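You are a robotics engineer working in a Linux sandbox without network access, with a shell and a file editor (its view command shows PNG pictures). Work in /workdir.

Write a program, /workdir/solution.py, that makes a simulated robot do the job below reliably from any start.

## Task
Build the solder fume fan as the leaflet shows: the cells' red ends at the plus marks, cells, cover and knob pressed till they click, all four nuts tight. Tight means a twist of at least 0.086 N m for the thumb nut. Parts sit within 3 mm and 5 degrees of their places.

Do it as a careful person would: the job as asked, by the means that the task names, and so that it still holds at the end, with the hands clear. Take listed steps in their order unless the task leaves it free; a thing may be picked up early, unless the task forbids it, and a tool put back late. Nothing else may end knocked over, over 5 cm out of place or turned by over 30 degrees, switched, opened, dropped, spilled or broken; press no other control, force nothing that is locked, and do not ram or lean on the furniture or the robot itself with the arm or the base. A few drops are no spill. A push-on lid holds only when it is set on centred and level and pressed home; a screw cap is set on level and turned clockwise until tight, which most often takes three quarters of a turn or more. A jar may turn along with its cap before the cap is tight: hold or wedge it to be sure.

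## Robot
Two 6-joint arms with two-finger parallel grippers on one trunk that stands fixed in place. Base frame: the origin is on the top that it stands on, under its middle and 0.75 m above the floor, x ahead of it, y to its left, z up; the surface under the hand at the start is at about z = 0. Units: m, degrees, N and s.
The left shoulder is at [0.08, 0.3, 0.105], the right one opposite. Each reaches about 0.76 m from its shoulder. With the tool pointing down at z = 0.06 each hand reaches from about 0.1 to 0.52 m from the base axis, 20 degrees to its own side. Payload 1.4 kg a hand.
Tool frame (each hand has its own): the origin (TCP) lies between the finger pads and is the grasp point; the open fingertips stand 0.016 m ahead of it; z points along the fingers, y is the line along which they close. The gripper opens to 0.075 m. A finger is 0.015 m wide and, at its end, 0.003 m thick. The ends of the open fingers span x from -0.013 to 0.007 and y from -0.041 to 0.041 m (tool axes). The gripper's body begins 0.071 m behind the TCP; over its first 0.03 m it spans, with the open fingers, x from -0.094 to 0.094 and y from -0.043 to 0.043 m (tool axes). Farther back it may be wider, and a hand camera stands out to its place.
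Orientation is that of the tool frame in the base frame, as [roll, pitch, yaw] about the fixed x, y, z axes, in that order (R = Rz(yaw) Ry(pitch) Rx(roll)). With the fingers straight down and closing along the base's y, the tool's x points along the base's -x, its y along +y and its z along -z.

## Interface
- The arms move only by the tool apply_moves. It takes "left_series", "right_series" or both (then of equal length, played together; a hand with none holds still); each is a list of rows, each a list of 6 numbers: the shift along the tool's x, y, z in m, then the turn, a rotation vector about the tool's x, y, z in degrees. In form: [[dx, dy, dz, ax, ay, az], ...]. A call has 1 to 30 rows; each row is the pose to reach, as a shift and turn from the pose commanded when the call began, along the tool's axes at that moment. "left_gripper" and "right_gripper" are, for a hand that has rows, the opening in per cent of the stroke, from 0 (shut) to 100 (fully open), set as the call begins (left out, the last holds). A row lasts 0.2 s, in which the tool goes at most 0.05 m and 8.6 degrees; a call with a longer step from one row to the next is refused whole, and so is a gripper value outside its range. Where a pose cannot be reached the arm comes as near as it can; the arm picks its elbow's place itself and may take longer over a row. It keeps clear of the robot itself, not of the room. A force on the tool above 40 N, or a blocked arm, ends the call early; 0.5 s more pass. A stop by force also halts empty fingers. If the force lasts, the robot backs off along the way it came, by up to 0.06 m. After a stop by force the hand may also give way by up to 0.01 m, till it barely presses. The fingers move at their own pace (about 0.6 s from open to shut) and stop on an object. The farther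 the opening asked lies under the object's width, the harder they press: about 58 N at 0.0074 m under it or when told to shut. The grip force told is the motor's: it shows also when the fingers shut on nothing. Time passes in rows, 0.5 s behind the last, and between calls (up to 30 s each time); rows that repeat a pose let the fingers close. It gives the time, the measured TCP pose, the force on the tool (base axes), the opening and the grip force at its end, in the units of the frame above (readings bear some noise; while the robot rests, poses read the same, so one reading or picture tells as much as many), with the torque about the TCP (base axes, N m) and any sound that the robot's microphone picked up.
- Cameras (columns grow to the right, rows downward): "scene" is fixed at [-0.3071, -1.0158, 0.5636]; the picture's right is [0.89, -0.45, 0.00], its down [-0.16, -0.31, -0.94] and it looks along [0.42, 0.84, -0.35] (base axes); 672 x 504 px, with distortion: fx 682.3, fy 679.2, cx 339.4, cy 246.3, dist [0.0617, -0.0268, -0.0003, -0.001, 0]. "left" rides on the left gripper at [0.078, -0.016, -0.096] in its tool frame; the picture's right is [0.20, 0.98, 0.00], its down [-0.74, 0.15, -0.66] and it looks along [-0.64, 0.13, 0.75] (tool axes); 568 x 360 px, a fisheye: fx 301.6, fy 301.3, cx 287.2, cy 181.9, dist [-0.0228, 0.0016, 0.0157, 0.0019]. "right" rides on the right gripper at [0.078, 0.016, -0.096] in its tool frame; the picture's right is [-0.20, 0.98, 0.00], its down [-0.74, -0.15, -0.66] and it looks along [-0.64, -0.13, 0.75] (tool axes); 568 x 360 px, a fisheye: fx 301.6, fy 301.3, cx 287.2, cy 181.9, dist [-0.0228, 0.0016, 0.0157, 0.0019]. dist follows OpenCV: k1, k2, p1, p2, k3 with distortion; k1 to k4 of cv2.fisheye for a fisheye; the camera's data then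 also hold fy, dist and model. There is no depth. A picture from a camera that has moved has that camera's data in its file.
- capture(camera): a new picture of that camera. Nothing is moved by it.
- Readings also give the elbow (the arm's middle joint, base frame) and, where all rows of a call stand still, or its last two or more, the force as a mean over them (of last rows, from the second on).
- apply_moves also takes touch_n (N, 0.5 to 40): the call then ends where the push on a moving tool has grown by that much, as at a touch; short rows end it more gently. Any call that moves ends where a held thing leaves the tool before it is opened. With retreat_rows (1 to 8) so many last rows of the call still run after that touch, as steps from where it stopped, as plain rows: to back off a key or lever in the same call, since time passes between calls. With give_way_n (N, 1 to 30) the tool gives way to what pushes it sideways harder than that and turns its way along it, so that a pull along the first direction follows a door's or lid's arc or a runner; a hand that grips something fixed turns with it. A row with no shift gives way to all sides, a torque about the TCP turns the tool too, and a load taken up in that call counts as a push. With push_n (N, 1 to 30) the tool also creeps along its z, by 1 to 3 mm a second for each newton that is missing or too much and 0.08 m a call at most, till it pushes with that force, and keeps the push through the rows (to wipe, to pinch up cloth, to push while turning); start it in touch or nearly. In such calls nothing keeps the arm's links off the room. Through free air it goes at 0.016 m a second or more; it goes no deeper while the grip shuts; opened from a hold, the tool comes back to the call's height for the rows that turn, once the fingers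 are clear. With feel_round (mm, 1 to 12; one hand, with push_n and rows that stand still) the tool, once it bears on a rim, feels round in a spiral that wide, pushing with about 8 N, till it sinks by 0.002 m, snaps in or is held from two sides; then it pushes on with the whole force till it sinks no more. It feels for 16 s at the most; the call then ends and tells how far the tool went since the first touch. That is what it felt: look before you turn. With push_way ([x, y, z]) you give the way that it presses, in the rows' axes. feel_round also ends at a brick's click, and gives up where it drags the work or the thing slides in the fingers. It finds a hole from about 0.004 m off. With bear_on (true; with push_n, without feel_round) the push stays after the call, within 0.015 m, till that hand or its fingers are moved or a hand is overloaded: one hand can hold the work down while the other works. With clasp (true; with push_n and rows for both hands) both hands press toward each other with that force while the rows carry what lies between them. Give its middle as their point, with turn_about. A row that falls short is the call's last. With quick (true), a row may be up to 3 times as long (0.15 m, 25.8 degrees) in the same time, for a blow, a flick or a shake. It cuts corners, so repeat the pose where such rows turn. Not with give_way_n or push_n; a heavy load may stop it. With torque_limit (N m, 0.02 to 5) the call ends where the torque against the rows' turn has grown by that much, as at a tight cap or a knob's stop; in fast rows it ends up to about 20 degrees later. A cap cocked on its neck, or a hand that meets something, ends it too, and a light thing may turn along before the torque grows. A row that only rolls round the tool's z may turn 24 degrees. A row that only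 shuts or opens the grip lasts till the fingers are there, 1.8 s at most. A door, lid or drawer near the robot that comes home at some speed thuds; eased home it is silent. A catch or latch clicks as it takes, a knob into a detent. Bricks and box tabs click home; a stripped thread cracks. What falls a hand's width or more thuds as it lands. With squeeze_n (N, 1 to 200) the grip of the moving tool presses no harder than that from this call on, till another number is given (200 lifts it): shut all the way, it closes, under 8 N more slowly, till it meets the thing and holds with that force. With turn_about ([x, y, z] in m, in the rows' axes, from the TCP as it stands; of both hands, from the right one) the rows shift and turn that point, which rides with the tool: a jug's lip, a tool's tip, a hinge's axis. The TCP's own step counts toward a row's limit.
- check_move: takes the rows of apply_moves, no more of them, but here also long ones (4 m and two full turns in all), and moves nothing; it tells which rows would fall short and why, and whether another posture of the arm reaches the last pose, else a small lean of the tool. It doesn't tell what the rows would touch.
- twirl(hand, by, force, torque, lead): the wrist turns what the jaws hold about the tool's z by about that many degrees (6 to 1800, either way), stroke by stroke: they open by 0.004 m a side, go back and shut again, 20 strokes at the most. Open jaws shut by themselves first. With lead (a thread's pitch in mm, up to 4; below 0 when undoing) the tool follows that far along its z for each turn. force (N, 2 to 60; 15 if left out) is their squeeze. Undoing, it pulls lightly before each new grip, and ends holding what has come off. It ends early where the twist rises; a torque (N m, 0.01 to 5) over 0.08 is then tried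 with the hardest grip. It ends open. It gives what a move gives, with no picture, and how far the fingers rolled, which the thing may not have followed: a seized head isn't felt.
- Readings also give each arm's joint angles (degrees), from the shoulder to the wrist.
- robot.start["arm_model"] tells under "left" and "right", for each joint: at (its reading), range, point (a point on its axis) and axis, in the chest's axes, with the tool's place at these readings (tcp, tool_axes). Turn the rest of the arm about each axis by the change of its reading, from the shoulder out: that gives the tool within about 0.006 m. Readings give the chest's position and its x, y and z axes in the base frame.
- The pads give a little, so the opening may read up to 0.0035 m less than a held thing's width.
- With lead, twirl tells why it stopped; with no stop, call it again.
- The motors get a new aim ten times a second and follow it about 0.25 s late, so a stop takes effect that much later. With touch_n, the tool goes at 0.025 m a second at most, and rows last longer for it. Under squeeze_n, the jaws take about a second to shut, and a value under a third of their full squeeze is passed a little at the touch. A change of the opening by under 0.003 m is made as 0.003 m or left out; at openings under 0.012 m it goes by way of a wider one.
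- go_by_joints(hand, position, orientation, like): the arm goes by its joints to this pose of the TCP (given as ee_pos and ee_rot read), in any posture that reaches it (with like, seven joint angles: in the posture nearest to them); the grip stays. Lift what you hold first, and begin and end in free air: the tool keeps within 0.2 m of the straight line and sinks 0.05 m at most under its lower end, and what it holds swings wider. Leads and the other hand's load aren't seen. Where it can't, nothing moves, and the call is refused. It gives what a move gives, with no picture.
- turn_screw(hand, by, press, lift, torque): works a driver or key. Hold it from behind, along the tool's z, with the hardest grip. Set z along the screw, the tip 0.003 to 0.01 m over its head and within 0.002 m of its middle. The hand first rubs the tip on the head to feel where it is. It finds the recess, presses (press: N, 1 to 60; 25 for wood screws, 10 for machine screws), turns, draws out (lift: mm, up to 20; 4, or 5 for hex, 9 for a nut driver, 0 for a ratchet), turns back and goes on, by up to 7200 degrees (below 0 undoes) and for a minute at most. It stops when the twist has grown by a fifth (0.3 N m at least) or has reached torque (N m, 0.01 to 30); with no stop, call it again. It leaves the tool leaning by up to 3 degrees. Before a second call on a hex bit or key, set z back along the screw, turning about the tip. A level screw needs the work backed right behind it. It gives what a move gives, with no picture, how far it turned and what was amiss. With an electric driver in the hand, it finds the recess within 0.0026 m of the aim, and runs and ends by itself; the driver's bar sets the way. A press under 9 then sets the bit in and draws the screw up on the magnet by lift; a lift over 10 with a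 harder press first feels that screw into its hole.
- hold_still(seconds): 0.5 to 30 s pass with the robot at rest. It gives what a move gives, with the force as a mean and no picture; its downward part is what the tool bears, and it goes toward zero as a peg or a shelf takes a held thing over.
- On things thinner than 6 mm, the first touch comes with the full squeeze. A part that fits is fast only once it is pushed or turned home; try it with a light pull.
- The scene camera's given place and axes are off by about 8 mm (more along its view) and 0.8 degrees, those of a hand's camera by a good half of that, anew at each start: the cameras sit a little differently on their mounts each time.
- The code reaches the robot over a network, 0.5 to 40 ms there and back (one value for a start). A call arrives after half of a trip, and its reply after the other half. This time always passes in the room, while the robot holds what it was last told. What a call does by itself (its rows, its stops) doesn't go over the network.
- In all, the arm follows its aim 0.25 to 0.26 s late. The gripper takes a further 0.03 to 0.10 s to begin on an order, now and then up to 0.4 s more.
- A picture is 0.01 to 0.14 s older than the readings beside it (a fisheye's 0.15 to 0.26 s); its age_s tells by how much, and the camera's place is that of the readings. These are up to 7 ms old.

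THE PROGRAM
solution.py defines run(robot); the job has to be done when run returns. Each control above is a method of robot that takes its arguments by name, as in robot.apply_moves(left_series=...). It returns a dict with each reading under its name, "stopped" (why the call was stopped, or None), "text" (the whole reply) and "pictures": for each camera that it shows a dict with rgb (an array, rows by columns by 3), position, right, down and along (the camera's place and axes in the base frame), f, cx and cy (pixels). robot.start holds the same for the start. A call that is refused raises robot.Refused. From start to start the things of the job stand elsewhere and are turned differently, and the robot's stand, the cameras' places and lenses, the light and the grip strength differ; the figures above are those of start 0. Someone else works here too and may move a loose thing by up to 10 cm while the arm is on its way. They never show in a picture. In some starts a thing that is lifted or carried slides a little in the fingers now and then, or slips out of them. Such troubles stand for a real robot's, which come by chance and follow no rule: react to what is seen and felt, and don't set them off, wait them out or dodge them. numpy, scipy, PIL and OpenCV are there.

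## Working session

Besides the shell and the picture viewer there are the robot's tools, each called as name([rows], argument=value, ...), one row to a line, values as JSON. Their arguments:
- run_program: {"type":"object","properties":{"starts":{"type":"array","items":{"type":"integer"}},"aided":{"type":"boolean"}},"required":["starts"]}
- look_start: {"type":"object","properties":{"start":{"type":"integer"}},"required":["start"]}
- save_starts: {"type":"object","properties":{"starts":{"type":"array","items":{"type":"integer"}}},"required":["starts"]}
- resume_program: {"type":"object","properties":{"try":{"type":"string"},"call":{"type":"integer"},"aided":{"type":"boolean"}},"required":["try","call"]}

Start 0 reads:
t: 0.0
left_ee_pos: [0.3974, 0.297, 0.115]
left_ee_rot: [-179.8, -1.4, 180.0]
left_ft_force: [0.3, -0.4, -0.6]
left_torque: [-0.06, -0.01, -0.01]
left_finger_gap: 0.0749
left_grasp_force: 0.1
left_joint angles: [0.3, 25.8, 0.0, 75.4, 80.2, 89.8, 0.3]
left_elbow: [0.1948, 0.2989, 0.3431]
right_ee_pos: [0.396, -0.2975, 0.1218]
right_ee_rot: [179.8, -2.1, -179.7]
right_ft_force: [0.7, 0.0, -0.5]
right_torque: [-0.01, -0.01, 0.0]
right_finger_gap: 0.0749
right_grasp_force: 0.0
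right_joint angles: [0.3, 26.4, 0.0, 73.1, 82.6, 89.8, 0.1]
right_elbow: [0.1972, -0.2991, 0.3421]
chest position: [-0.0001, -0.0001, 0.105]
chest axes: [[1.0, 0.0, 0.0], [0.0, 1.0, 0.0], [0.0, 0.0, 1.0]]
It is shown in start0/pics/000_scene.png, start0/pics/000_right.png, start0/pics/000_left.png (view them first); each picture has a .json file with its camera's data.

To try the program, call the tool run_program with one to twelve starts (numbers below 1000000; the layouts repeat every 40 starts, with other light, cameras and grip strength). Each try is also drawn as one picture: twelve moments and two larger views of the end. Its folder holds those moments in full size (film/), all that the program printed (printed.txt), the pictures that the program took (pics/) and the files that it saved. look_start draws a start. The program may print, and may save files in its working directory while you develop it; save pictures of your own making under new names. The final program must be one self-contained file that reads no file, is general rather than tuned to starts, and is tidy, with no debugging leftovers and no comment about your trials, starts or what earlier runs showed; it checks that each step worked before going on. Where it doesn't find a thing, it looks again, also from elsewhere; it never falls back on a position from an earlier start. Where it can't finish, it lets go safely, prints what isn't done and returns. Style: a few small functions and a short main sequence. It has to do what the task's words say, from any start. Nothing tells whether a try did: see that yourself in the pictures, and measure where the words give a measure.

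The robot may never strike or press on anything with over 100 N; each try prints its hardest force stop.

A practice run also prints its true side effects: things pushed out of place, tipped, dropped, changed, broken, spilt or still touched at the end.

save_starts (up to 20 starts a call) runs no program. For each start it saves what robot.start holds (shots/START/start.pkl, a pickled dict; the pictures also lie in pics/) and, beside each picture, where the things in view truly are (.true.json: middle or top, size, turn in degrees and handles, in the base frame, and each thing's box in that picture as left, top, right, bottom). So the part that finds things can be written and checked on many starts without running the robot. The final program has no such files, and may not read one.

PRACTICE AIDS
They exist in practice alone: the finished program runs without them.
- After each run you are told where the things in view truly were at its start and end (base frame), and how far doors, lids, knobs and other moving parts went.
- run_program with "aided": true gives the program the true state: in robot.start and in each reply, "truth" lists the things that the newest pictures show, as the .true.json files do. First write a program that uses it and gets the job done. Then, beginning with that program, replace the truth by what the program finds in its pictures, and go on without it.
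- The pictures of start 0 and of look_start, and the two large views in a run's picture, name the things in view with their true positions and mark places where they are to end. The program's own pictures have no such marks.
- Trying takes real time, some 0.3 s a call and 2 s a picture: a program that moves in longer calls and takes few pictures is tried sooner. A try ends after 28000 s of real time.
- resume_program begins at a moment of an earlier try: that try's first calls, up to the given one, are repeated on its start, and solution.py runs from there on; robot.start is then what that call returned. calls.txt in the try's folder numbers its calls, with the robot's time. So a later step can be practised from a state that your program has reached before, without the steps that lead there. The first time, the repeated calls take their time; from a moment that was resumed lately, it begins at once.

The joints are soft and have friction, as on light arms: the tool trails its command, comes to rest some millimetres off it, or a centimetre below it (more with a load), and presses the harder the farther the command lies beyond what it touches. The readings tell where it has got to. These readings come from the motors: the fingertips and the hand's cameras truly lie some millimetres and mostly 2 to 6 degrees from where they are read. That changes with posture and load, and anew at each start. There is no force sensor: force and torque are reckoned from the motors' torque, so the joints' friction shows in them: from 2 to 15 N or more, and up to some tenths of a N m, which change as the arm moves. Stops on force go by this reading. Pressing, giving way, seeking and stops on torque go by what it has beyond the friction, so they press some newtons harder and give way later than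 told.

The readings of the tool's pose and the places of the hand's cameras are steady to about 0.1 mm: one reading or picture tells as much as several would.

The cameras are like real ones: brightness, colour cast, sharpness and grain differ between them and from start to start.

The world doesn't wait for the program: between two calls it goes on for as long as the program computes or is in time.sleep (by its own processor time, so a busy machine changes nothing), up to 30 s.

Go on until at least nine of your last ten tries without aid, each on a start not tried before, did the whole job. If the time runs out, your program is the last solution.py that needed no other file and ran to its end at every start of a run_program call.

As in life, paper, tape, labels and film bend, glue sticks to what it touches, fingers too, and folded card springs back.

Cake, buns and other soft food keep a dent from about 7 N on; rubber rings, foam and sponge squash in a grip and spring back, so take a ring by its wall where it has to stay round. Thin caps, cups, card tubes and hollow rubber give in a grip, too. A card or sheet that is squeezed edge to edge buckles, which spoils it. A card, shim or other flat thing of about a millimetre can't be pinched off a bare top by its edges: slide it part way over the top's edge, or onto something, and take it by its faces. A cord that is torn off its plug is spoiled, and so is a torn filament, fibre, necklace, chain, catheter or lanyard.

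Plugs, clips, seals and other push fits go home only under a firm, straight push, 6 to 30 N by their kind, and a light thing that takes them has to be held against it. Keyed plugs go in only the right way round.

```bash
cd /workdir; ls -laR . | head -50; cat start0/pics/*.json; nproc; free -g; python3 -c "import cv2, scipy, numpy; print(cv2.__version__, scipy.__version__, numpy.__version__)"; pip list 2>/dev/null
```

```text
.:
total 16
drwxr-xr-x  4 agent agent 4096 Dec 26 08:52 .
drwxr-xr-x 22 root  root  4096 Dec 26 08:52 ..
drwxr-xr-x  2 agent agent 4096 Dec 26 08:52 pics
drwxr-xr-x  3 agent agent 4096 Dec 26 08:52 start0

./pics:
total 8
drwxr-xr-x 2 agent agent 4096 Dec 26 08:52 .
drwxr-xr-x 4 agent agent 4096 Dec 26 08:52 ..

./start0:
total 12
drwxr-xr-x 3 agent agent 4096 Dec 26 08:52 .
drwxr-xr-x 4 agent agent 4096 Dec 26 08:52 ..
drwxr-xr-x 2 agent agent 4096 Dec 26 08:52 pics

./start0/pics:
total 976
drwxr-xr-x 2 agent agent   4096 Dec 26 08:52 .
drwxr-xr-x 3 agent agent   4096 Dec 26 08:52 ..
-rw-r--r-- 1 agent agent    273 Jan  1  1970 000_left.json
-rw-r--r-- 1 agent agent 294842 Jan  1  1970 000_left.png
-rw-r--r-- 1 agent agent    277 Jan  1  1970 000_right.json
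-rw-r--r-- 1 agent agent 279710 Jan  1  1970 000_right.png
-rw-r--r-- 1 agent agent    279 Jan  1  1970 000_scene.json
-rw-r--r-- 1 agent agent 397797 Jan  1  1970 000_scene.png
{"position": [0.3203, 0.2807, 0.2128], "right": [-0.2028, 0.9792, 0.0003], "down": [0.7544, 0.156, 0.6376], "along": [0.6243, 0.1295, -0.7704], "f": 301.6, "cx": 287.2, "cy": 181.9, "fy": 301.3, "dist": [-0.0228, 0.0016, 0.0157, 0.0019], "model": "fisheye", "age_s": 0.178}{"position": [0.3217, -0.2818, 0.2205], "right": [0.1984, 0.9801, -0.0054], "down": [0.7633, -0.1511, 0.6281], "along": [0.6148, -0.1288, -0.7781], "f": 301.6, "cx": 287.2, "cy": 181.9, "fy": 301.3, "dist": [-0.0228, 0.0016, 0.0157, 0.0019], "model": "fisheye", "age_s": 0.166}{"position": [-0.3071, -1.0158, 0.5636], "right": [0.8916, -0.4527, 0.0], "down": [-0.1564, -0.3081, -0.9384], "along": [0.4249, 0.8367, -0.3455], "f": 682.3, "cx": 339.4, "cy": 246.3, "fy": 679.2, "dist": [0.0617, -0.0268, -0.0003, -0.001, 0], "model": "radial", "age_s": 0.094}2
               total        used        free      shared  buff/cache   available
Mem:               3           0           3           0           0           3
Swap:              0           0           0
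4.12.0 1.16.1 2.3.5
```

View /workdir/start0/pics/000_scene.png

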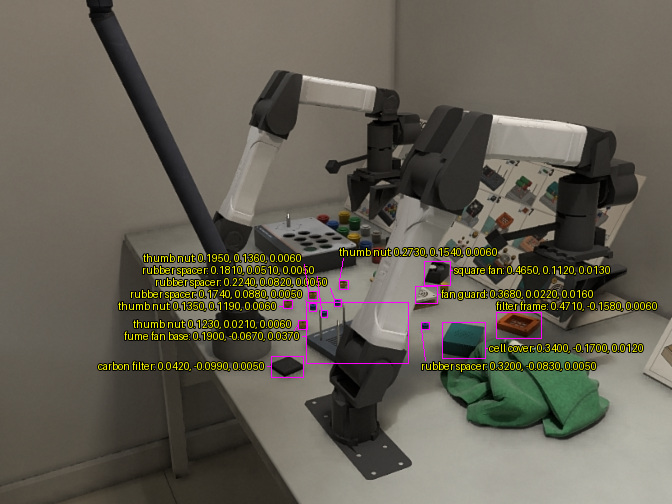

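View /workdir/start0/pics/000_right.png

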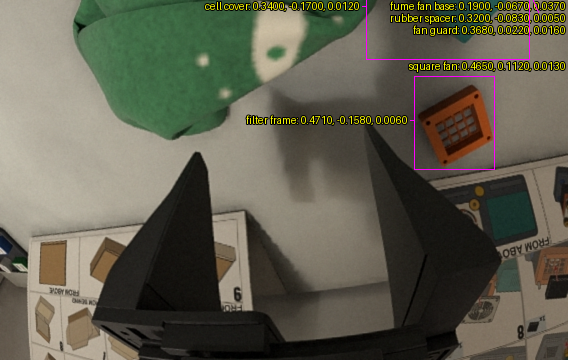

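View /workdir/start0/pics/000_left.png

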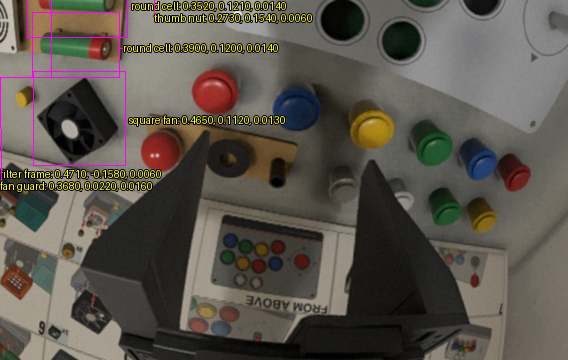

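save_starts(starts=[0,1,2,3,4,5,6,7,8,9,10,11,12,13,14,15,16,17,18,19])

```text
shots/0: start.pkl, pics/000_scene.true.json, pics/000_right.true.json, pics/000_left.true.json
shots/1: start.pkl, pics/000_scene.true.json, pics/000_right.true.json, pics/000_left.true.json
shots/2: start.pkl, pics/000_scene.true.json, pics/000_right.true.json, pics/000_left.true.json
shots/3: start.pkl, pics/000_scene.true.json, pics/000_right.true.json, pics/000_left.true.json
shots/4: start.pkl, pics/000_scene.true.json, pics/000_right.true.json, pics/000_left.true.json
shots/5: start.pkl, pics/000_scene.true.json, pics/000_right.true.json, pics/000_left.true.json
shots/6: start.pkl, pics/000_scene.true.json, pics/000_right.true.json, pics/000_left.true.json
shots/7: start.pkl, pics/000_scene.true.json, pics/000_right.true.json, pics/000_left.true.json
shots/8: start.pkl, pics/000_scene.true.json, pics/000_right.true.json, pics/000_left.true.json
shots/9: start.pkl, pics/000_scene.true.json, pics/000_right.true.json, pics/000_left.true.json
shots/10: start.pkl, pics/000_scene.true.json, pics/000_right.true.json, pics/000_left.true.json
shots/11: start.pkl, pics/000_scene.true.json, pics/000_right.true.json, pics/000_left.true.json
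shots/12: start.pkl, pics/000_scene.true.json, pics/000_right.true.json, pics/000_left.true.json
shots/13: start.pkl, pics/000_scene.true.json, pics/000_right.true.json, pics/000_left.true.json
shots/14: start.pkl, pics/000_scene.true.json, pics/000_right.true.json, pics/000_left.true.json
shots/15: start.pkl, pics/000_scene.true.json, pics/000_right.true.json, pics/000_left.true.json
shots/16: start.pkl, pics/000_scene.true.json, pics/000_right.true.json, pics/000_left.true.json
shots/17: start.pkl, pics/000_scene.true.json, pics/000_right.true.json, pics/000_left.true.json
shots/18: start.pkl, pics/000_scene.true.json, pics/000_right.true.json, pics/000_left.true.json
shots/19: start.pkl, pics/000_scene.true.json, pics/000_right.true.json, pics/000_left.true.json
```

look_start(start=1)

```text
t: 0.0
left_ee_pos: [0.397, 0.2967, 0.1138]
left_ee_rot: [-179.8, -1.3, -180.0]
left_ft_force: [-0.2, -0.1, 0.2]
left_torque: [0.0, 0.0, -0.01]
left_finger_gap: 0.0751
left_grasp_force: 0.0
left_joint angles: [0.4, 25.7, 0.0, 75.7, 79.9, 89.8, 0.4]
left_elbow: [0.195, 0.2991, 0.3431]
right_ee_pos: [0.3978, -0.2971, 0.1207]
right_ee_rot: [179.8, -1.7, 179.8]
right_ft_force: [-0.2, -0.7, 0.3]
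right_torque: [0.0, -0.02, -0.01]
right_finger_gap: 0.0751
right_grasp_force: 0.0
right_joint angles: [0.3, 26.4, 0.0, 73.2, 82.1, 89.8, 0.5]
right_elbow: [0.1981, -0.2992, 0.3409]
chest position: [-0.0001, -0.0, 0.105]
chest axes: [[1.0, 0.0, 0.0], [0.0, 1.0, 0.0], [0.0, 0.0, 1.0]]
pictures: runs/002_start1/pics/000_scene.png, runs/002_start1/pics/000_right.png, runs/002_start1/pics/000_left.png
```

save_starts(starts=[20,21,22,23,24,25,26,27,28,29,30,31,32,33,34,35,36,37,38,39])

```text
shots/20: start.pkl, pics/000_scene.true.json, pics/000_right.true.json, pics/000_left.true.json
shots/21: start.pkl, pics/000_scene.true.json, pics/000_right.true.json, pics/000_left.true.json
shots/22: start.pkl, pics/000_scene.true.json, pics/000_right.true.json, pics/000_left.true.json
shots/23: start.pkl, pics/000_scene.true.json, pics/000_right.true.json, pics/000_left.true.json
shots/24: start.pkl, pics/000_scene.true.json, pics/000_right.true.json, pics/000_left.true.json
shots/25: start.pkl, pics/000_scene.true.json, pics/000_right.true.json, pics/000_left.true.json
shots/26: start.pkl, pics/000_scene.true.json, pics/000_right.true.json, pics/000_left.true.json
shots/27: start.pkl, pics/000_scene.true.json, pics/000_right.true.json, pics/000_left.true.json
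shots/28: start.pkl, pics/000_scene.true.json, pics/000_right.true.json, pics/000_left.true.json
shots/29: start.pkl, pics/000_scene.true.json, pics/000_right.true.json, pics/000_left.true.json
shots/30: start.pkl, pics/000_scene.true.json, pics/000_right.true.json, pics/000_left.true.json
shots/31: start.pkl, pics/000_scene.true.json, pics/000_right.true.json, pics/000_left.true.json
shots/32: start.pkl, pics/000_scene.true.json, pics/000_right.true.json, pics/000_left.true.json
shots/33: start.pkl, pics/000_scene.true.json, pics/000_right.true.json, pics/000_left.true.json
shots/34: start.pkl, pics/000_scene.true.json, pics/000_right.true.json, pics/000_left.true.json
shots/35: start.pkl, pics/000_scene.true.json, pics/000_right.true.json, pics/000_left.true.json
shots/36: start.pkl, pics/000_scene.true.json, pics/000_right.true.json, pics/000_left.true.json
shots/37: start.pkl, pics/000_scene.true.json, pics/000_right.true.json, pics/000_left.true.json
shots/38: start.pkl, pics/000_scene.true.json, pics/000_right.true.json, pics/000_left.true.json
shots/39: start.pkl, pics/000_scene.true.json, pics/000_right.true.json, pics/000_left.true.json
```

```bash
cd /workdir; ls -R shots/0; cat shots/0/pics/000_scene.true.json; echo; python3 -c "
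import pickle
d=pickle.load(open('shots/0/start.pkl','rb'))
for k,v in d.items():
    if k!='pictures': print(k,':',v)
for k,v in d['pictures'].items():
    print(k,{a:(b if a!='rgb' else b.shape) for a,b in v.items()})
"
```

```text
shots/0:
pics
start.pkl

shots/0/pics:
000_left.json
000_left.png
000_left.true.json
000_right.json
000_right.png
000_right.true.json
000_scene.json
000_scene.png
000_scene.true.json
{"time_s": 0.0, "things": [{"name": "fume fan base", "centre": [0.19, -0.067, 0.037], "size": [0.162, 0.092, 0.073], "yaw": -170.0, "tilt": 0, "foot_top_z": [0.0, 0.073], "box": [306, 302, 408, 363]}, {"name": "rubber spacer", "centre": [0.224, 0.082, 0.005], "size": [0.013, 0.013, 0.009], "yaw": 175.0, "tilt": 0, "foot_top_z": [0.0, 0.009], "box": [334, 299, 341, 306]}, {"name": "rubber spacer", "centre": [0.174, 0.088, 0.005], "size": [0.013, 0.013, 0.009], "yaw": 149.0, "tilt": 0, "foot_top_z": [0.0, 0.009], "box": [309, 303, 316, 311]}, {"name": "rubber spacer", "centre": [0.181, 0.051, 0.005], "size": [0.013, 0.013, 0.009], "yaw": 111.0, "tilt": 0, "foot_top_z": [0.0, 0.009], "box": [321, 310, 327, 317]}, {"name": "rubber spacer", "centre": [0.32, -0.083, 0.005], "size": [0.013, 0.013, 0.009], "yaw": 92.0, "tilt": 0, "foot_top_z": [0.0, 0.009], "box": [421, 322, 429, 329]}, {"name": "square fan", "centre": [0.465, 0.112, 0.013], "size": [0.06, 0.06, 0.025], "yaw": -55.0, "tilt": 0, "foot_top_z": [0.0, 0.025], "box": [424, 261, 450, 285]}, {"name": "filter frame", "centre": [0.471, -0.158, 0.006], "size": [0.06, 0.06, 0.012], "yaw": -156.0, "tilt": 0, "foot_top_z": [0.0, 0.012], "box": [496, 312, 541, 338]}, {"name": "carbon filter", "centre": [0.042, -0.099, 0.005], "size": [0.039, 0.039, 0.009], "yaw": -76.0, "tilt": 0, "foot_top_z": [0.0, 0.01], "box": [271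, 356, 303, 377]}, {"name": "fan guard", "centre": [0.368, 0.022, 0.016], "size": [0.06, 0.06, 0.005], "yaw": -92.0, "tilt": 0, "foot_top_z": [0.013, 0.018], "box": [415, 286, 437, 303]}, {"name": "round cell", "centre": [0.352, 0.121, 0.014], "size": [0.065, 0.018, 0.018], "yaw": -92.0, "tilt": 0, "foot_top_z": [0.005, 0.023]}, {"name": "round cell", "centre": [0.39, 0.12, 0.014], "size": [0.065, 0.018, 0.018], "yaw": 88.0, "tilt": 0, "foot_top_z": [0.005, 0.023]}, {"name": "thumb nut", "centre": [0.135, 0.119, 0.006], "size": [0.017, 0.017, 0.012], "yaw": 124.0, "tilt": 0, "foot_top_z": [0.0, 0.012], "box": [283, 300, 292, 308]}, {"name": "thumb nut", "centre": [0.123, 0.021, 0.006], "size": [0.017, 0.017, 0.012], "yaw": -149.0, "tilt": 0, "foot_top_z": [0.0, 0.012], "box": [298, 320, 307, 329]}, {"name": "thumb nut", "centre": [0.195, 0.136, 0.006], "size": [0.017, 0.017, 0.012], "yaw": -33.0, "tilt": 0, "foot_top_z": [0.0, 0.012], "box": [308, 291, 317, 299]}, {"name": "thumb nut", "centre": [0.273, 0.154, 0.006], "size": [0.017, 0.017, 0.012], "yaw": 137.0, "tilt": 0, "foot_top_z": [0.0, 0.012], "box": [339, 280, 348, 289]}, {"name": "cell cover", "centre": [0.34, -0.17, 0.012], "size": [0.076, 0.058, 0.024], "yaw": -139.0, "tilt": 0, "foot_top_z": [0.0, 0.024], "box": [442, 322, 485, 358]}]}
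stopped : None
text : t: 0.0
left_ee_pos: [0.3974, 0.297, 0.115]
left_ee_rot: [-179.8, -1.4, 180.0]
left_ft_force: [0.3, -0.4, -0.6]
left_torque: [-0.06, -0.01, -0.01]
left_finger_gap: 0.0749
left_grasp_force: 0.1
left_joint angles: [0.3, 25.8, 0.0, 75.4, 80.2, 89.8, 0.3]
left_elbow: [0.1948, 0.2989, 0.3431]
right_ee_pos: [0.396, -0.2975, 0.1218]
right_ee_rot: [179.8, -2.1, -179.7]
right_ft_force: [0.7, 0.0, -0.5]
right_torque: [-0.01, -0.01, 0.0]
right_finger_gap: 0.0749
right_grasp_force: 0.0
right_joint angles: [0.3, 26.4, 0.0, 73.1, 82.6, 89.8, 0.1]
right_elbow: [0.1972, -0.2991, 0.3421]
chest position: [-0.0001, -0.0001, 0.105]
chest axes: [[1.0, 0.0, 0.0], [0.0, 1.0, 0.0], [0.0, 0.0, 1.0]]
t : 0.0
left_ee_pos : [0.3974, 0.297, 0.115]
left_ee_rot : [-179.8, -1.4, 180.0]
left_ft_force : [0.3, -0.4, -0.6]
left_torque : [-0.06, -0.01, -0.01]
left_finger_gap : 0.0749
left_grasp_force : 0.1
left_joint angles : [0.3, 25.8, 0.0, 75.4, 80.2, 89.8, 0.3]
left_elbow : [0.1948, 0.2989, 0.3431]
right_ee_pos : [0.396, -0.2975, 0.1218]
right_ee_rot : [179.8, -2.1, -179.7]
right_ft_force : [0.7, 0.0, -0.5]
right_torque : [-0.01, -0.01, 0.0]
right_finger_gap : 0.0749
right_grasp_force : 0.0
right_joint angles : [0.3, 26.4, 0.0, 73.1, 82.6, 89.8, 0.1]
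right_elbow : [0.1972, -0.2991, 0.3421]
chest position : [-0.0001, -0.0001, 0.105]
chest axes : [[1.0, 0.0, 0.0], [0.0, 1.0, 0.0], [0.0, 0.0, 1.0]]
arm_model : {'left': {'at': [0.35, 25.8, 0.0, 75.38, 80.18, 89.77, 0.31], 'range': [[-148.0, 173.0], [-88.0, 118.0], [0.0, 0.0], [2.0, 175.0], [-88.0, 88.0], [2.0, 178.0], [-118.0, 118.0]], 'point': [[0.06, 0.3, -0.0409], [0.08, 0.2999, 0.0], [0.08, 0.2999, 0.0], [0.1949, 0.2992, 0.2377], [0.4469, 0.2976, 0.2491], [0.4846, 0.2974, 0.1741], [0.4443, 0.2975, 0.1398]], 'axis': [[0.0, 0.0, -1.0], [0.0061, 1.0, 0.0], [0.0, 0.0, 0.0], [0.0061, 1.0, 0.0], [0.0061, 1.0, 0.0], [0.9997, -0.0061, -0.0238], [0.0238, 0.0039, 0.9997]], 'slides': [False, False, False, False, False, False, False], 'tcp': [0.3972, 0.297, 0.0099], 'tool_axes': [[-0.9997, 0.0006, 0.0238], [0.0006, 1.0, -0.0039], [-0.0238, -0.0039, -0.9997]]}, 'right': {'at': [0.32, 26.36, 0.0, 73.12, 82.64, 89.8, 0.05], 'range': [[-148.0, 173.0], [-88.0, 118.0], [0.0, 0.0], [2.0, 175.0], [-88.0, 88.0], [2.0, 178.0], [-118.0, 118.0]], 'point': [[0.06, -0.3, -0.0409], [0.08, -0.2999, 0.0], [0.08, -0.2999, 0.0], [0.1972, -0.2992, 0.2366], [0.4488, -0.2978, 0.2554], [0.4855, -0.2977, 0.18], [0.4447, -0.2978, 0.1462]], 'axis': [[0.0, 0.0, 1.0], [-0.0055, 1.0, 0.0], [0.0, 0.0, 0.0], [-0.0055, 1.0, 0.0], [-0.0055, 1.0, 0.0], [-0.9993, -0.0055, 0.0371], [-0.0371, 0.0034, -0.9993]], 'slides': [False, False, False, False, False, False, False], 'tcp': [0.3959, -0.2975, 0.0169], 'tool_axes': [[-0.9993, -0.0046, 0.0371], [-0.0044, 1.0, 0.0035], [-0.0371, 0.0034, -0.9993]]}}
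scene {'position': array([-0.3071, -1.0158,  0.5636]), 'right': array([ 0.8916, -0.4527,  0.    ]), 'down': array([-0.1564, -0.3081, -0.9384]), 'along': array([ 0.4249,  0.8367, -0.3455]), 'f': 682.3, 'cx': 339.4, 'cy': 246.3, 'fy': 679.2, 'dist': array([ 0.0617, -0.0268, -0.0003, -0.001 ,  0.    ]), 'model': 'radial', 'age_s': 0.094, 'rgb': (504, 672, 3)}
right {'position': array([ 0.3217, -0.2818,  0.2205]), 'right': array([ 0.1984,  0.9801, -0.0054]), 'down': array([ 0.7633, -0.1511,  0.6281]), 'along': array([ 0.6148, -0.1288, -0.7781]), 'f': 301.6, 'cx': 287.2, 'cy': 181.9, 'fy': 301.3, 'dist': array([-0.0228,  0.0016,  0.0157,  0.0019]), 'model': 'fisheye', 'age_s': 0.166, 'rgb': (360, 568, 3)}
left {'position': array([0.3203, 0.2807, 0.2128]), 'right': array([-2.028e-01,  9.792e-01,  3.000e-04]), 'down': array([0.7544, 0.156 , 0.6376]), 'along': array([ 0.6243,  0.1295, -0.7704]), 'f': 301.6, 'cx': 287.2, 'cy': 181.9, 'fy': 301.3, 'dist': array([-0.0228,  0.0016,  0.0157,  0.0019]), 'model': 'fisheye', 'age_s': 0.178, 'rgb': (360, 568, 3)}
```

View /workdir/runs/002_start1/pics/000_scene.png

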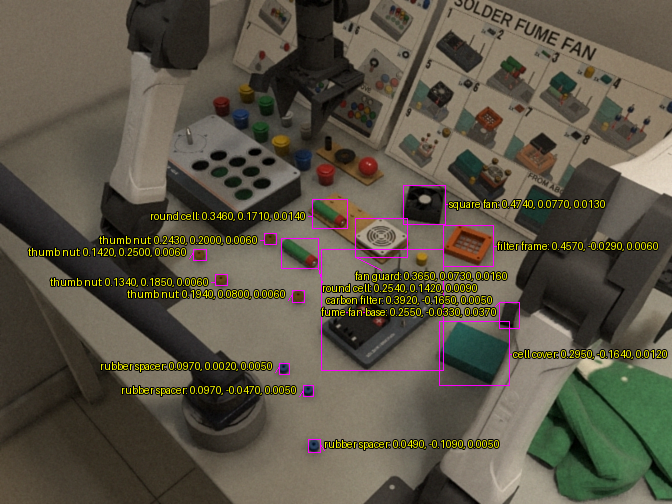

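```bash
cd /workdir; mkdir -p tmp; cat > tmp/mont.py <<'E'
import pickle,numpy as np,cv2,json
for g in range(4):
    ims=[]
    for s in range(g*10,g*10+9):
        d=pickle.load(open(f'shots/{s}/start.pkl','rb'))
        im=d['pictures']['scene']['rgb'][:,:,::-1].copy()
        cv2.putText(im,str(s),(10,30),0,1,(0,255,255),2)
        ims.append(im)
    cv2.imwrite(f'tmp/m{g}.png',np.vstack([np.hstack(ims[i*3:i*3+3]) for i in range(3)]))
for s in range(40):
    d=pickle.load(open(f'shots/{s}/start.pkl','rb'))
    p=d['pictures']['scene']
    print(s,p['position'],p['along'],p['f'],p['rgb'].shape,d['left_ee_pos'],d['right_ee_pos'], d['chest position'])
E
python3 tmp/mont.py
```

```text
0 [-0.3071 -1.0158  0.5636] [ 0.4249  0.8367 -0.3455] 682.3 (504, 672, 3) [0.3974, 0.297, 0.115] [0.396, -0.2975, 0.1218] [-0.0001, -0.0001, 0.105]
1 [-0.22  -0.431  0.787] [ 0.4816  0.4926 -0.7248] 682.3 (504, 672, 3) [0.397, 0.2967, 0.1138] [0.3978, -0.2971, 0.1207] [-0.0001, -0.0, 0.105]
2 [ 0.064  -0.2481  0.9505] [ 0.2035  0.2899 -0.9352] 626.2 (504, 672, 3) [0.3983, 0.2969, 0.1043] [0.3987, -0.2976, 0.1216] [0.0001, -0.0001, 0.105]
3 [0.0618 0.1845 0.9987] [ 0.1939 -0.2141 -0.9574] 568.6 (504, 672, 3) [0.3969, 0.2974, 0.1138] [0.3977, -0.2974, 0.1211] [-0.0001, -0.0001, 0.1052]
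4 [0.1128 0.1766 0.9851] [ 0.1156 -0.24   -0.9639] 635.7 (504, 672, 3) [0.3974, 0.2967, 0.1136] [0.3973, -0.2977, 0.1211] [-0.0, 0.0, 0.1049]
5 [-0.0399 -0.3956  0.8316] [ 0.3766  0.4624 -0.8027] 646.8 (504, 672, 3) [0.3977, 0.2976, 0.1135] [0.3983, -0.2972, 0.1207] [-0.0, -0.0001, 0.1051]
6 [0.1248 0.0807 1.0374] [ 0.0772 -0.1294 -0.9886] 579.7 (504, 672, 3) [0.3979, 0.2971, 0.1141] [0.3973, -0.2974, 0.1212] [-0.0003, -0.0, 0.1049]
7 [0.0906 0.0985 0.9752] [ 0.1984 -0.0492 -0.9789] 490.6 (504, 672, 3) [0.3991, 0.2963, 0.1194] [0.3965, -0.2967, 0.1223] [-0.0, 0.0, 0.1051]
8 [-0.3913 -0.612   0.4282] [ 0.6594  0.6897 -0.2993] 627.1 (504, 672, 3) [0.3952, 0.2967, 0.1249] [0.3985, -0.297, 0.1278] [-0.0001, 0.0, 0.1048]
9 [ 0.1586 -0.1522  0.9414] [ 0.1833  0.1967 -0.9632] 630.9 (504, 672, 3) [0.3974, 0.297, 0.104] [0.3981, -0.2968, 0.1209] [-0.0, -0.0001, 0.1051]
10 [ 0.0279 -0.251   0.9985] [ 0.156   0.3832 -0.9104] 665.6 (504, 672, 3) [0.3975, 0.2972, 0.1045] [0.3974, -0.2969, 0.1212] [0.0, 0.0001, 0.105]
11 [-0.0157  0.232   0.9655] [ 0.2298 -0.3245 -0.9175] 608.1 (504, 672, 3) [0.3975, 0.2967, 0.1152] [0.397, -0.2969, 0.1222] [-0.0002, 0.0001, 0.1051]
12 [-0.1042 -0.0343  0.9533] [ 0.4003  0.0466 -0.9152] 617.5 (504, 672, 3) [0.3973, 0.2974, 0.1135] [0.3978, -0.2972, 0.1207] [-0.0002, 0.0002, 0.1048]
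13 [0.0725 0.0336 1.0089] [ 0.1333 -0.0159 -0.9909] 472.3 (504, 672, 3) [0.3972, 0.2972, 0.1119] [0.3983, -0.2972, 0.1189] [0.0001, 0.0002, 0.105]
14 [ 0.0551 -0.2914  0.9621] [ 0.2381  0.3728 -0.8968] 682.3 (504, 672, 3) [0.3974, 0.2965, 0.1058] [0.3981, -0.2976, 0.122] [0.0002, 0.0001, 0.105]
15 [0.0745 0.3048 0.9951] [ 0.1412 -0.3927 -0.9087] 642.9 (504, 672, 3) [0.3974, 0.2972, 0.1135] [0.398, -0.2974, 0.1204] [-0.0, -0.0001, 0.105]
16 [ 0.1391 -0.1545  0.9851] [ 0.1295  0.2143 -0.9681] 592.6 (504, 672, 3) [0.3983, 0.2969, 0.1116] [0.3974, -0.297, 0.1207] [0.0, 0.0002, 0.1051]
17 [-0.1534 -0.0732  0.9651] [ 0.3889  0.1567 -0.9079] 577.9 (504, 672, 3) [0.3975, 0.2967, 0.1139] [0.3982, -0.2975, 0.1205] [-0.0001, 0.0003, 0.1049]
18 [ 0.1329 -0.3132  0.9499] [ 0.1005  0.3596 -0.9277] 614.2 (504, 672, 3) [0.3985, 0.2968, 0.1147] [0.3981, -0.2973, 0.1201] [0.0001, 0.0001, 0.1051]
19 [-0.1123 -0.0977  0.941 ] [ 0.3875  0.1439 -0.9106] 572.1 (504, 672, 3) [0.3977, 0.2969, 0.1124] [0.3978, -0.2969, 0.1185] [-0.0001, 0.0, 0.1051]
20 [ 0.087  -0.8174  0.4575] [ 0.1831  0.901  -0.3932] 614.3 (504, 672, 3) [0.3976, 0.2974, 0.113] [0.398, -0.297, 0.1196] [-0.0, -0.0001, 0.1049]
21 [-0.1203  0.0323  1.0003] [ 0.4333 -0.0613 -0.8991] 682.3 (504, 672, 3) [0.3969, 0.2973, 0.1131] [0.3982, -0.2972, 0.1204] [0.0001, -0.0001, 0.105]
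22 [ 0.1084 -0.0588  1.0351] [ 0.1721  0.0394 -0.9843] 577.5 (504, 672, 3) [0.3976, 0.2965, 0.1091] [0.3989, -0.297, 0.1188] [0.0001, 0.0001, 0.1049]
23 [ 0.0033 -0.1556  0.9953] [ 0.2735  0.3051 -0.9122] 649.9 (504, 672, 3) [0.3974, 0.2971, 0.1104] [0.3976, -0.2972, 0.1195] [-0.0, -0.0002, 0.1051]
24 [-0.2859 -0.6712  0.3361] [ 0.5989  0.7823 -0.1715] 629.9 (504, 672, 3) [0.3972, 0.297, 0.1149] [0.3964, -0.2971, 0.1223] [0.0002, 0.0001, 0.1049]
25 [0.0741 0.2397 0.9392] [ 0.2387 -0.2473 -0.9391] 571.6 (504, 672, 3) [0.3972, 0.2967, 0.1135] [0.3981, -0.2971, 0.1208] [-0.0001, -0.0001, 0.105]
26 [ 0.0871 -0.1819  0.996 ] [ 0.1831  0.2543 -0.9496] 599.7 (504, 672, 3) [0.3983, 0.2966, 0.1141] [0.3977, -0.2974, 0.1211] [0.0001, -0.0001, 0.105]
27 [ 0.0732 -0.2179  0.9577] [ 0.1464  0.3226 -0.9351] 656.8 (504, 672, 3) [0.3965, 0.297, 0.1135] [0.3978, -0.2967, 0.1204] [0.0, -0.0001, 0.1049]
28 [-0.0318 -0.1526  1.0067] [ 0.2952  0.2574 -0.9201] 667.3 (504, 672, 3) [0.3976, 0.2967, 0.1061] [0.3978, -0.2969, 0.1203] [-0.0, -0.0, 0.1049]
29 [-0.267  -0.6267  0.4516] [ 0.5715  0.7375 -0.3599] 610.1 (504, 672, 3) [0.3969, 0.2969, 0.1211] [0.3991, -0.2973, 0.1266] [0.0, 0.0, 0.105]
30 [ 0.1341 -0.0643  1.0092] [ 0.1372  0.122  -0.983 ] 602.3 (504, 672, 3) [0.3989, 0.2966, 0.1135] [0.3973, -0.2969, 0.1217] [0.0001, -0.0001, 0.1048]
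31 [-0.0086 -0.134   0.9748] [ 0.2763  0.1607 -0.9475] 542.1 (504, 672, 3) [0.3967, 0.2971, 0.1121] [0.3982, -0.2976, 0.1194] [0.0001, -0.0001, 0.105]
32 [-0.1014 -0.7599  0.4017] [ 0.3727  0.8744 -0.3107] 610.5 (504, 672, 3) [0.3975, 0.2969, 0.1135] [0.3977, -0.2972, 0.1205] [-0.0001, 0.0, 0.105]
33 [-0.0607 -0.1268  1.3862] [ 0.2703  0.1202 -0.9553] 682.3 (504, 672, 3) [0.3989, 0.2968, 0.1182] [0.3976, -0.2972, 0.1212] [0.0, 0.0001, 0.1051]
34 [ 0.085  -0.7898  0.3036] [ 0.1508  0.9625 -0.2255] 623.9 (504, 672, 3) [0.3979, 0.2969, 0.1132] [0.3982, -0.2969, 0.1195] [0.0001, 0.0001, 0.1049]
35 [ 0.0418 -0.158   0.9861] [ 0.214   0.2771 -0.9367] 616.3 (504, 672, 3) [0.3991, 0.2994, 0.118] [0.398, -0.2971, 0.1205] [-0.0002, -0.0, 0.105]
36 [-0.2388 -0.6245  0.5222] [ 0.5396  0.7171 -0.4411] 637.8 (504, 672, 3) [0.3964, 0.2971, 0.1134] [0.3975, -0.2972, 0.1208] [-0.0001, 0.0001, 0.1049]
37 [-0.0447 -0.0974  0.911 ] [ 0.3933  0.1913 -0.8993] 678.2 (504, 672, 3) [0.3944, 0.2971, 0.1144] [0.3983, -0.2973, 0.1203] [0.0, -0.0, 0.1051]
38 [-0.0163 -1.127   0.6304] [ 0.1601  0.9061 -0.3916] 682.3 (504, 672, 3) [0.3986, 0.2971, 0.1147] [0.3977, -0.2967, 0.1208] [0.0001, -0.0, 0.105]
39 [-0.0464 -0.2244  0.9435] [ 0.3008  0.3697 -0.8791] 662.8 (504, 672, 3) [0.3975, 0.2972, 0.1117] [0.3983, -0.2975, 0.1193] [-0.0, -0.0001, 0.105]
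```

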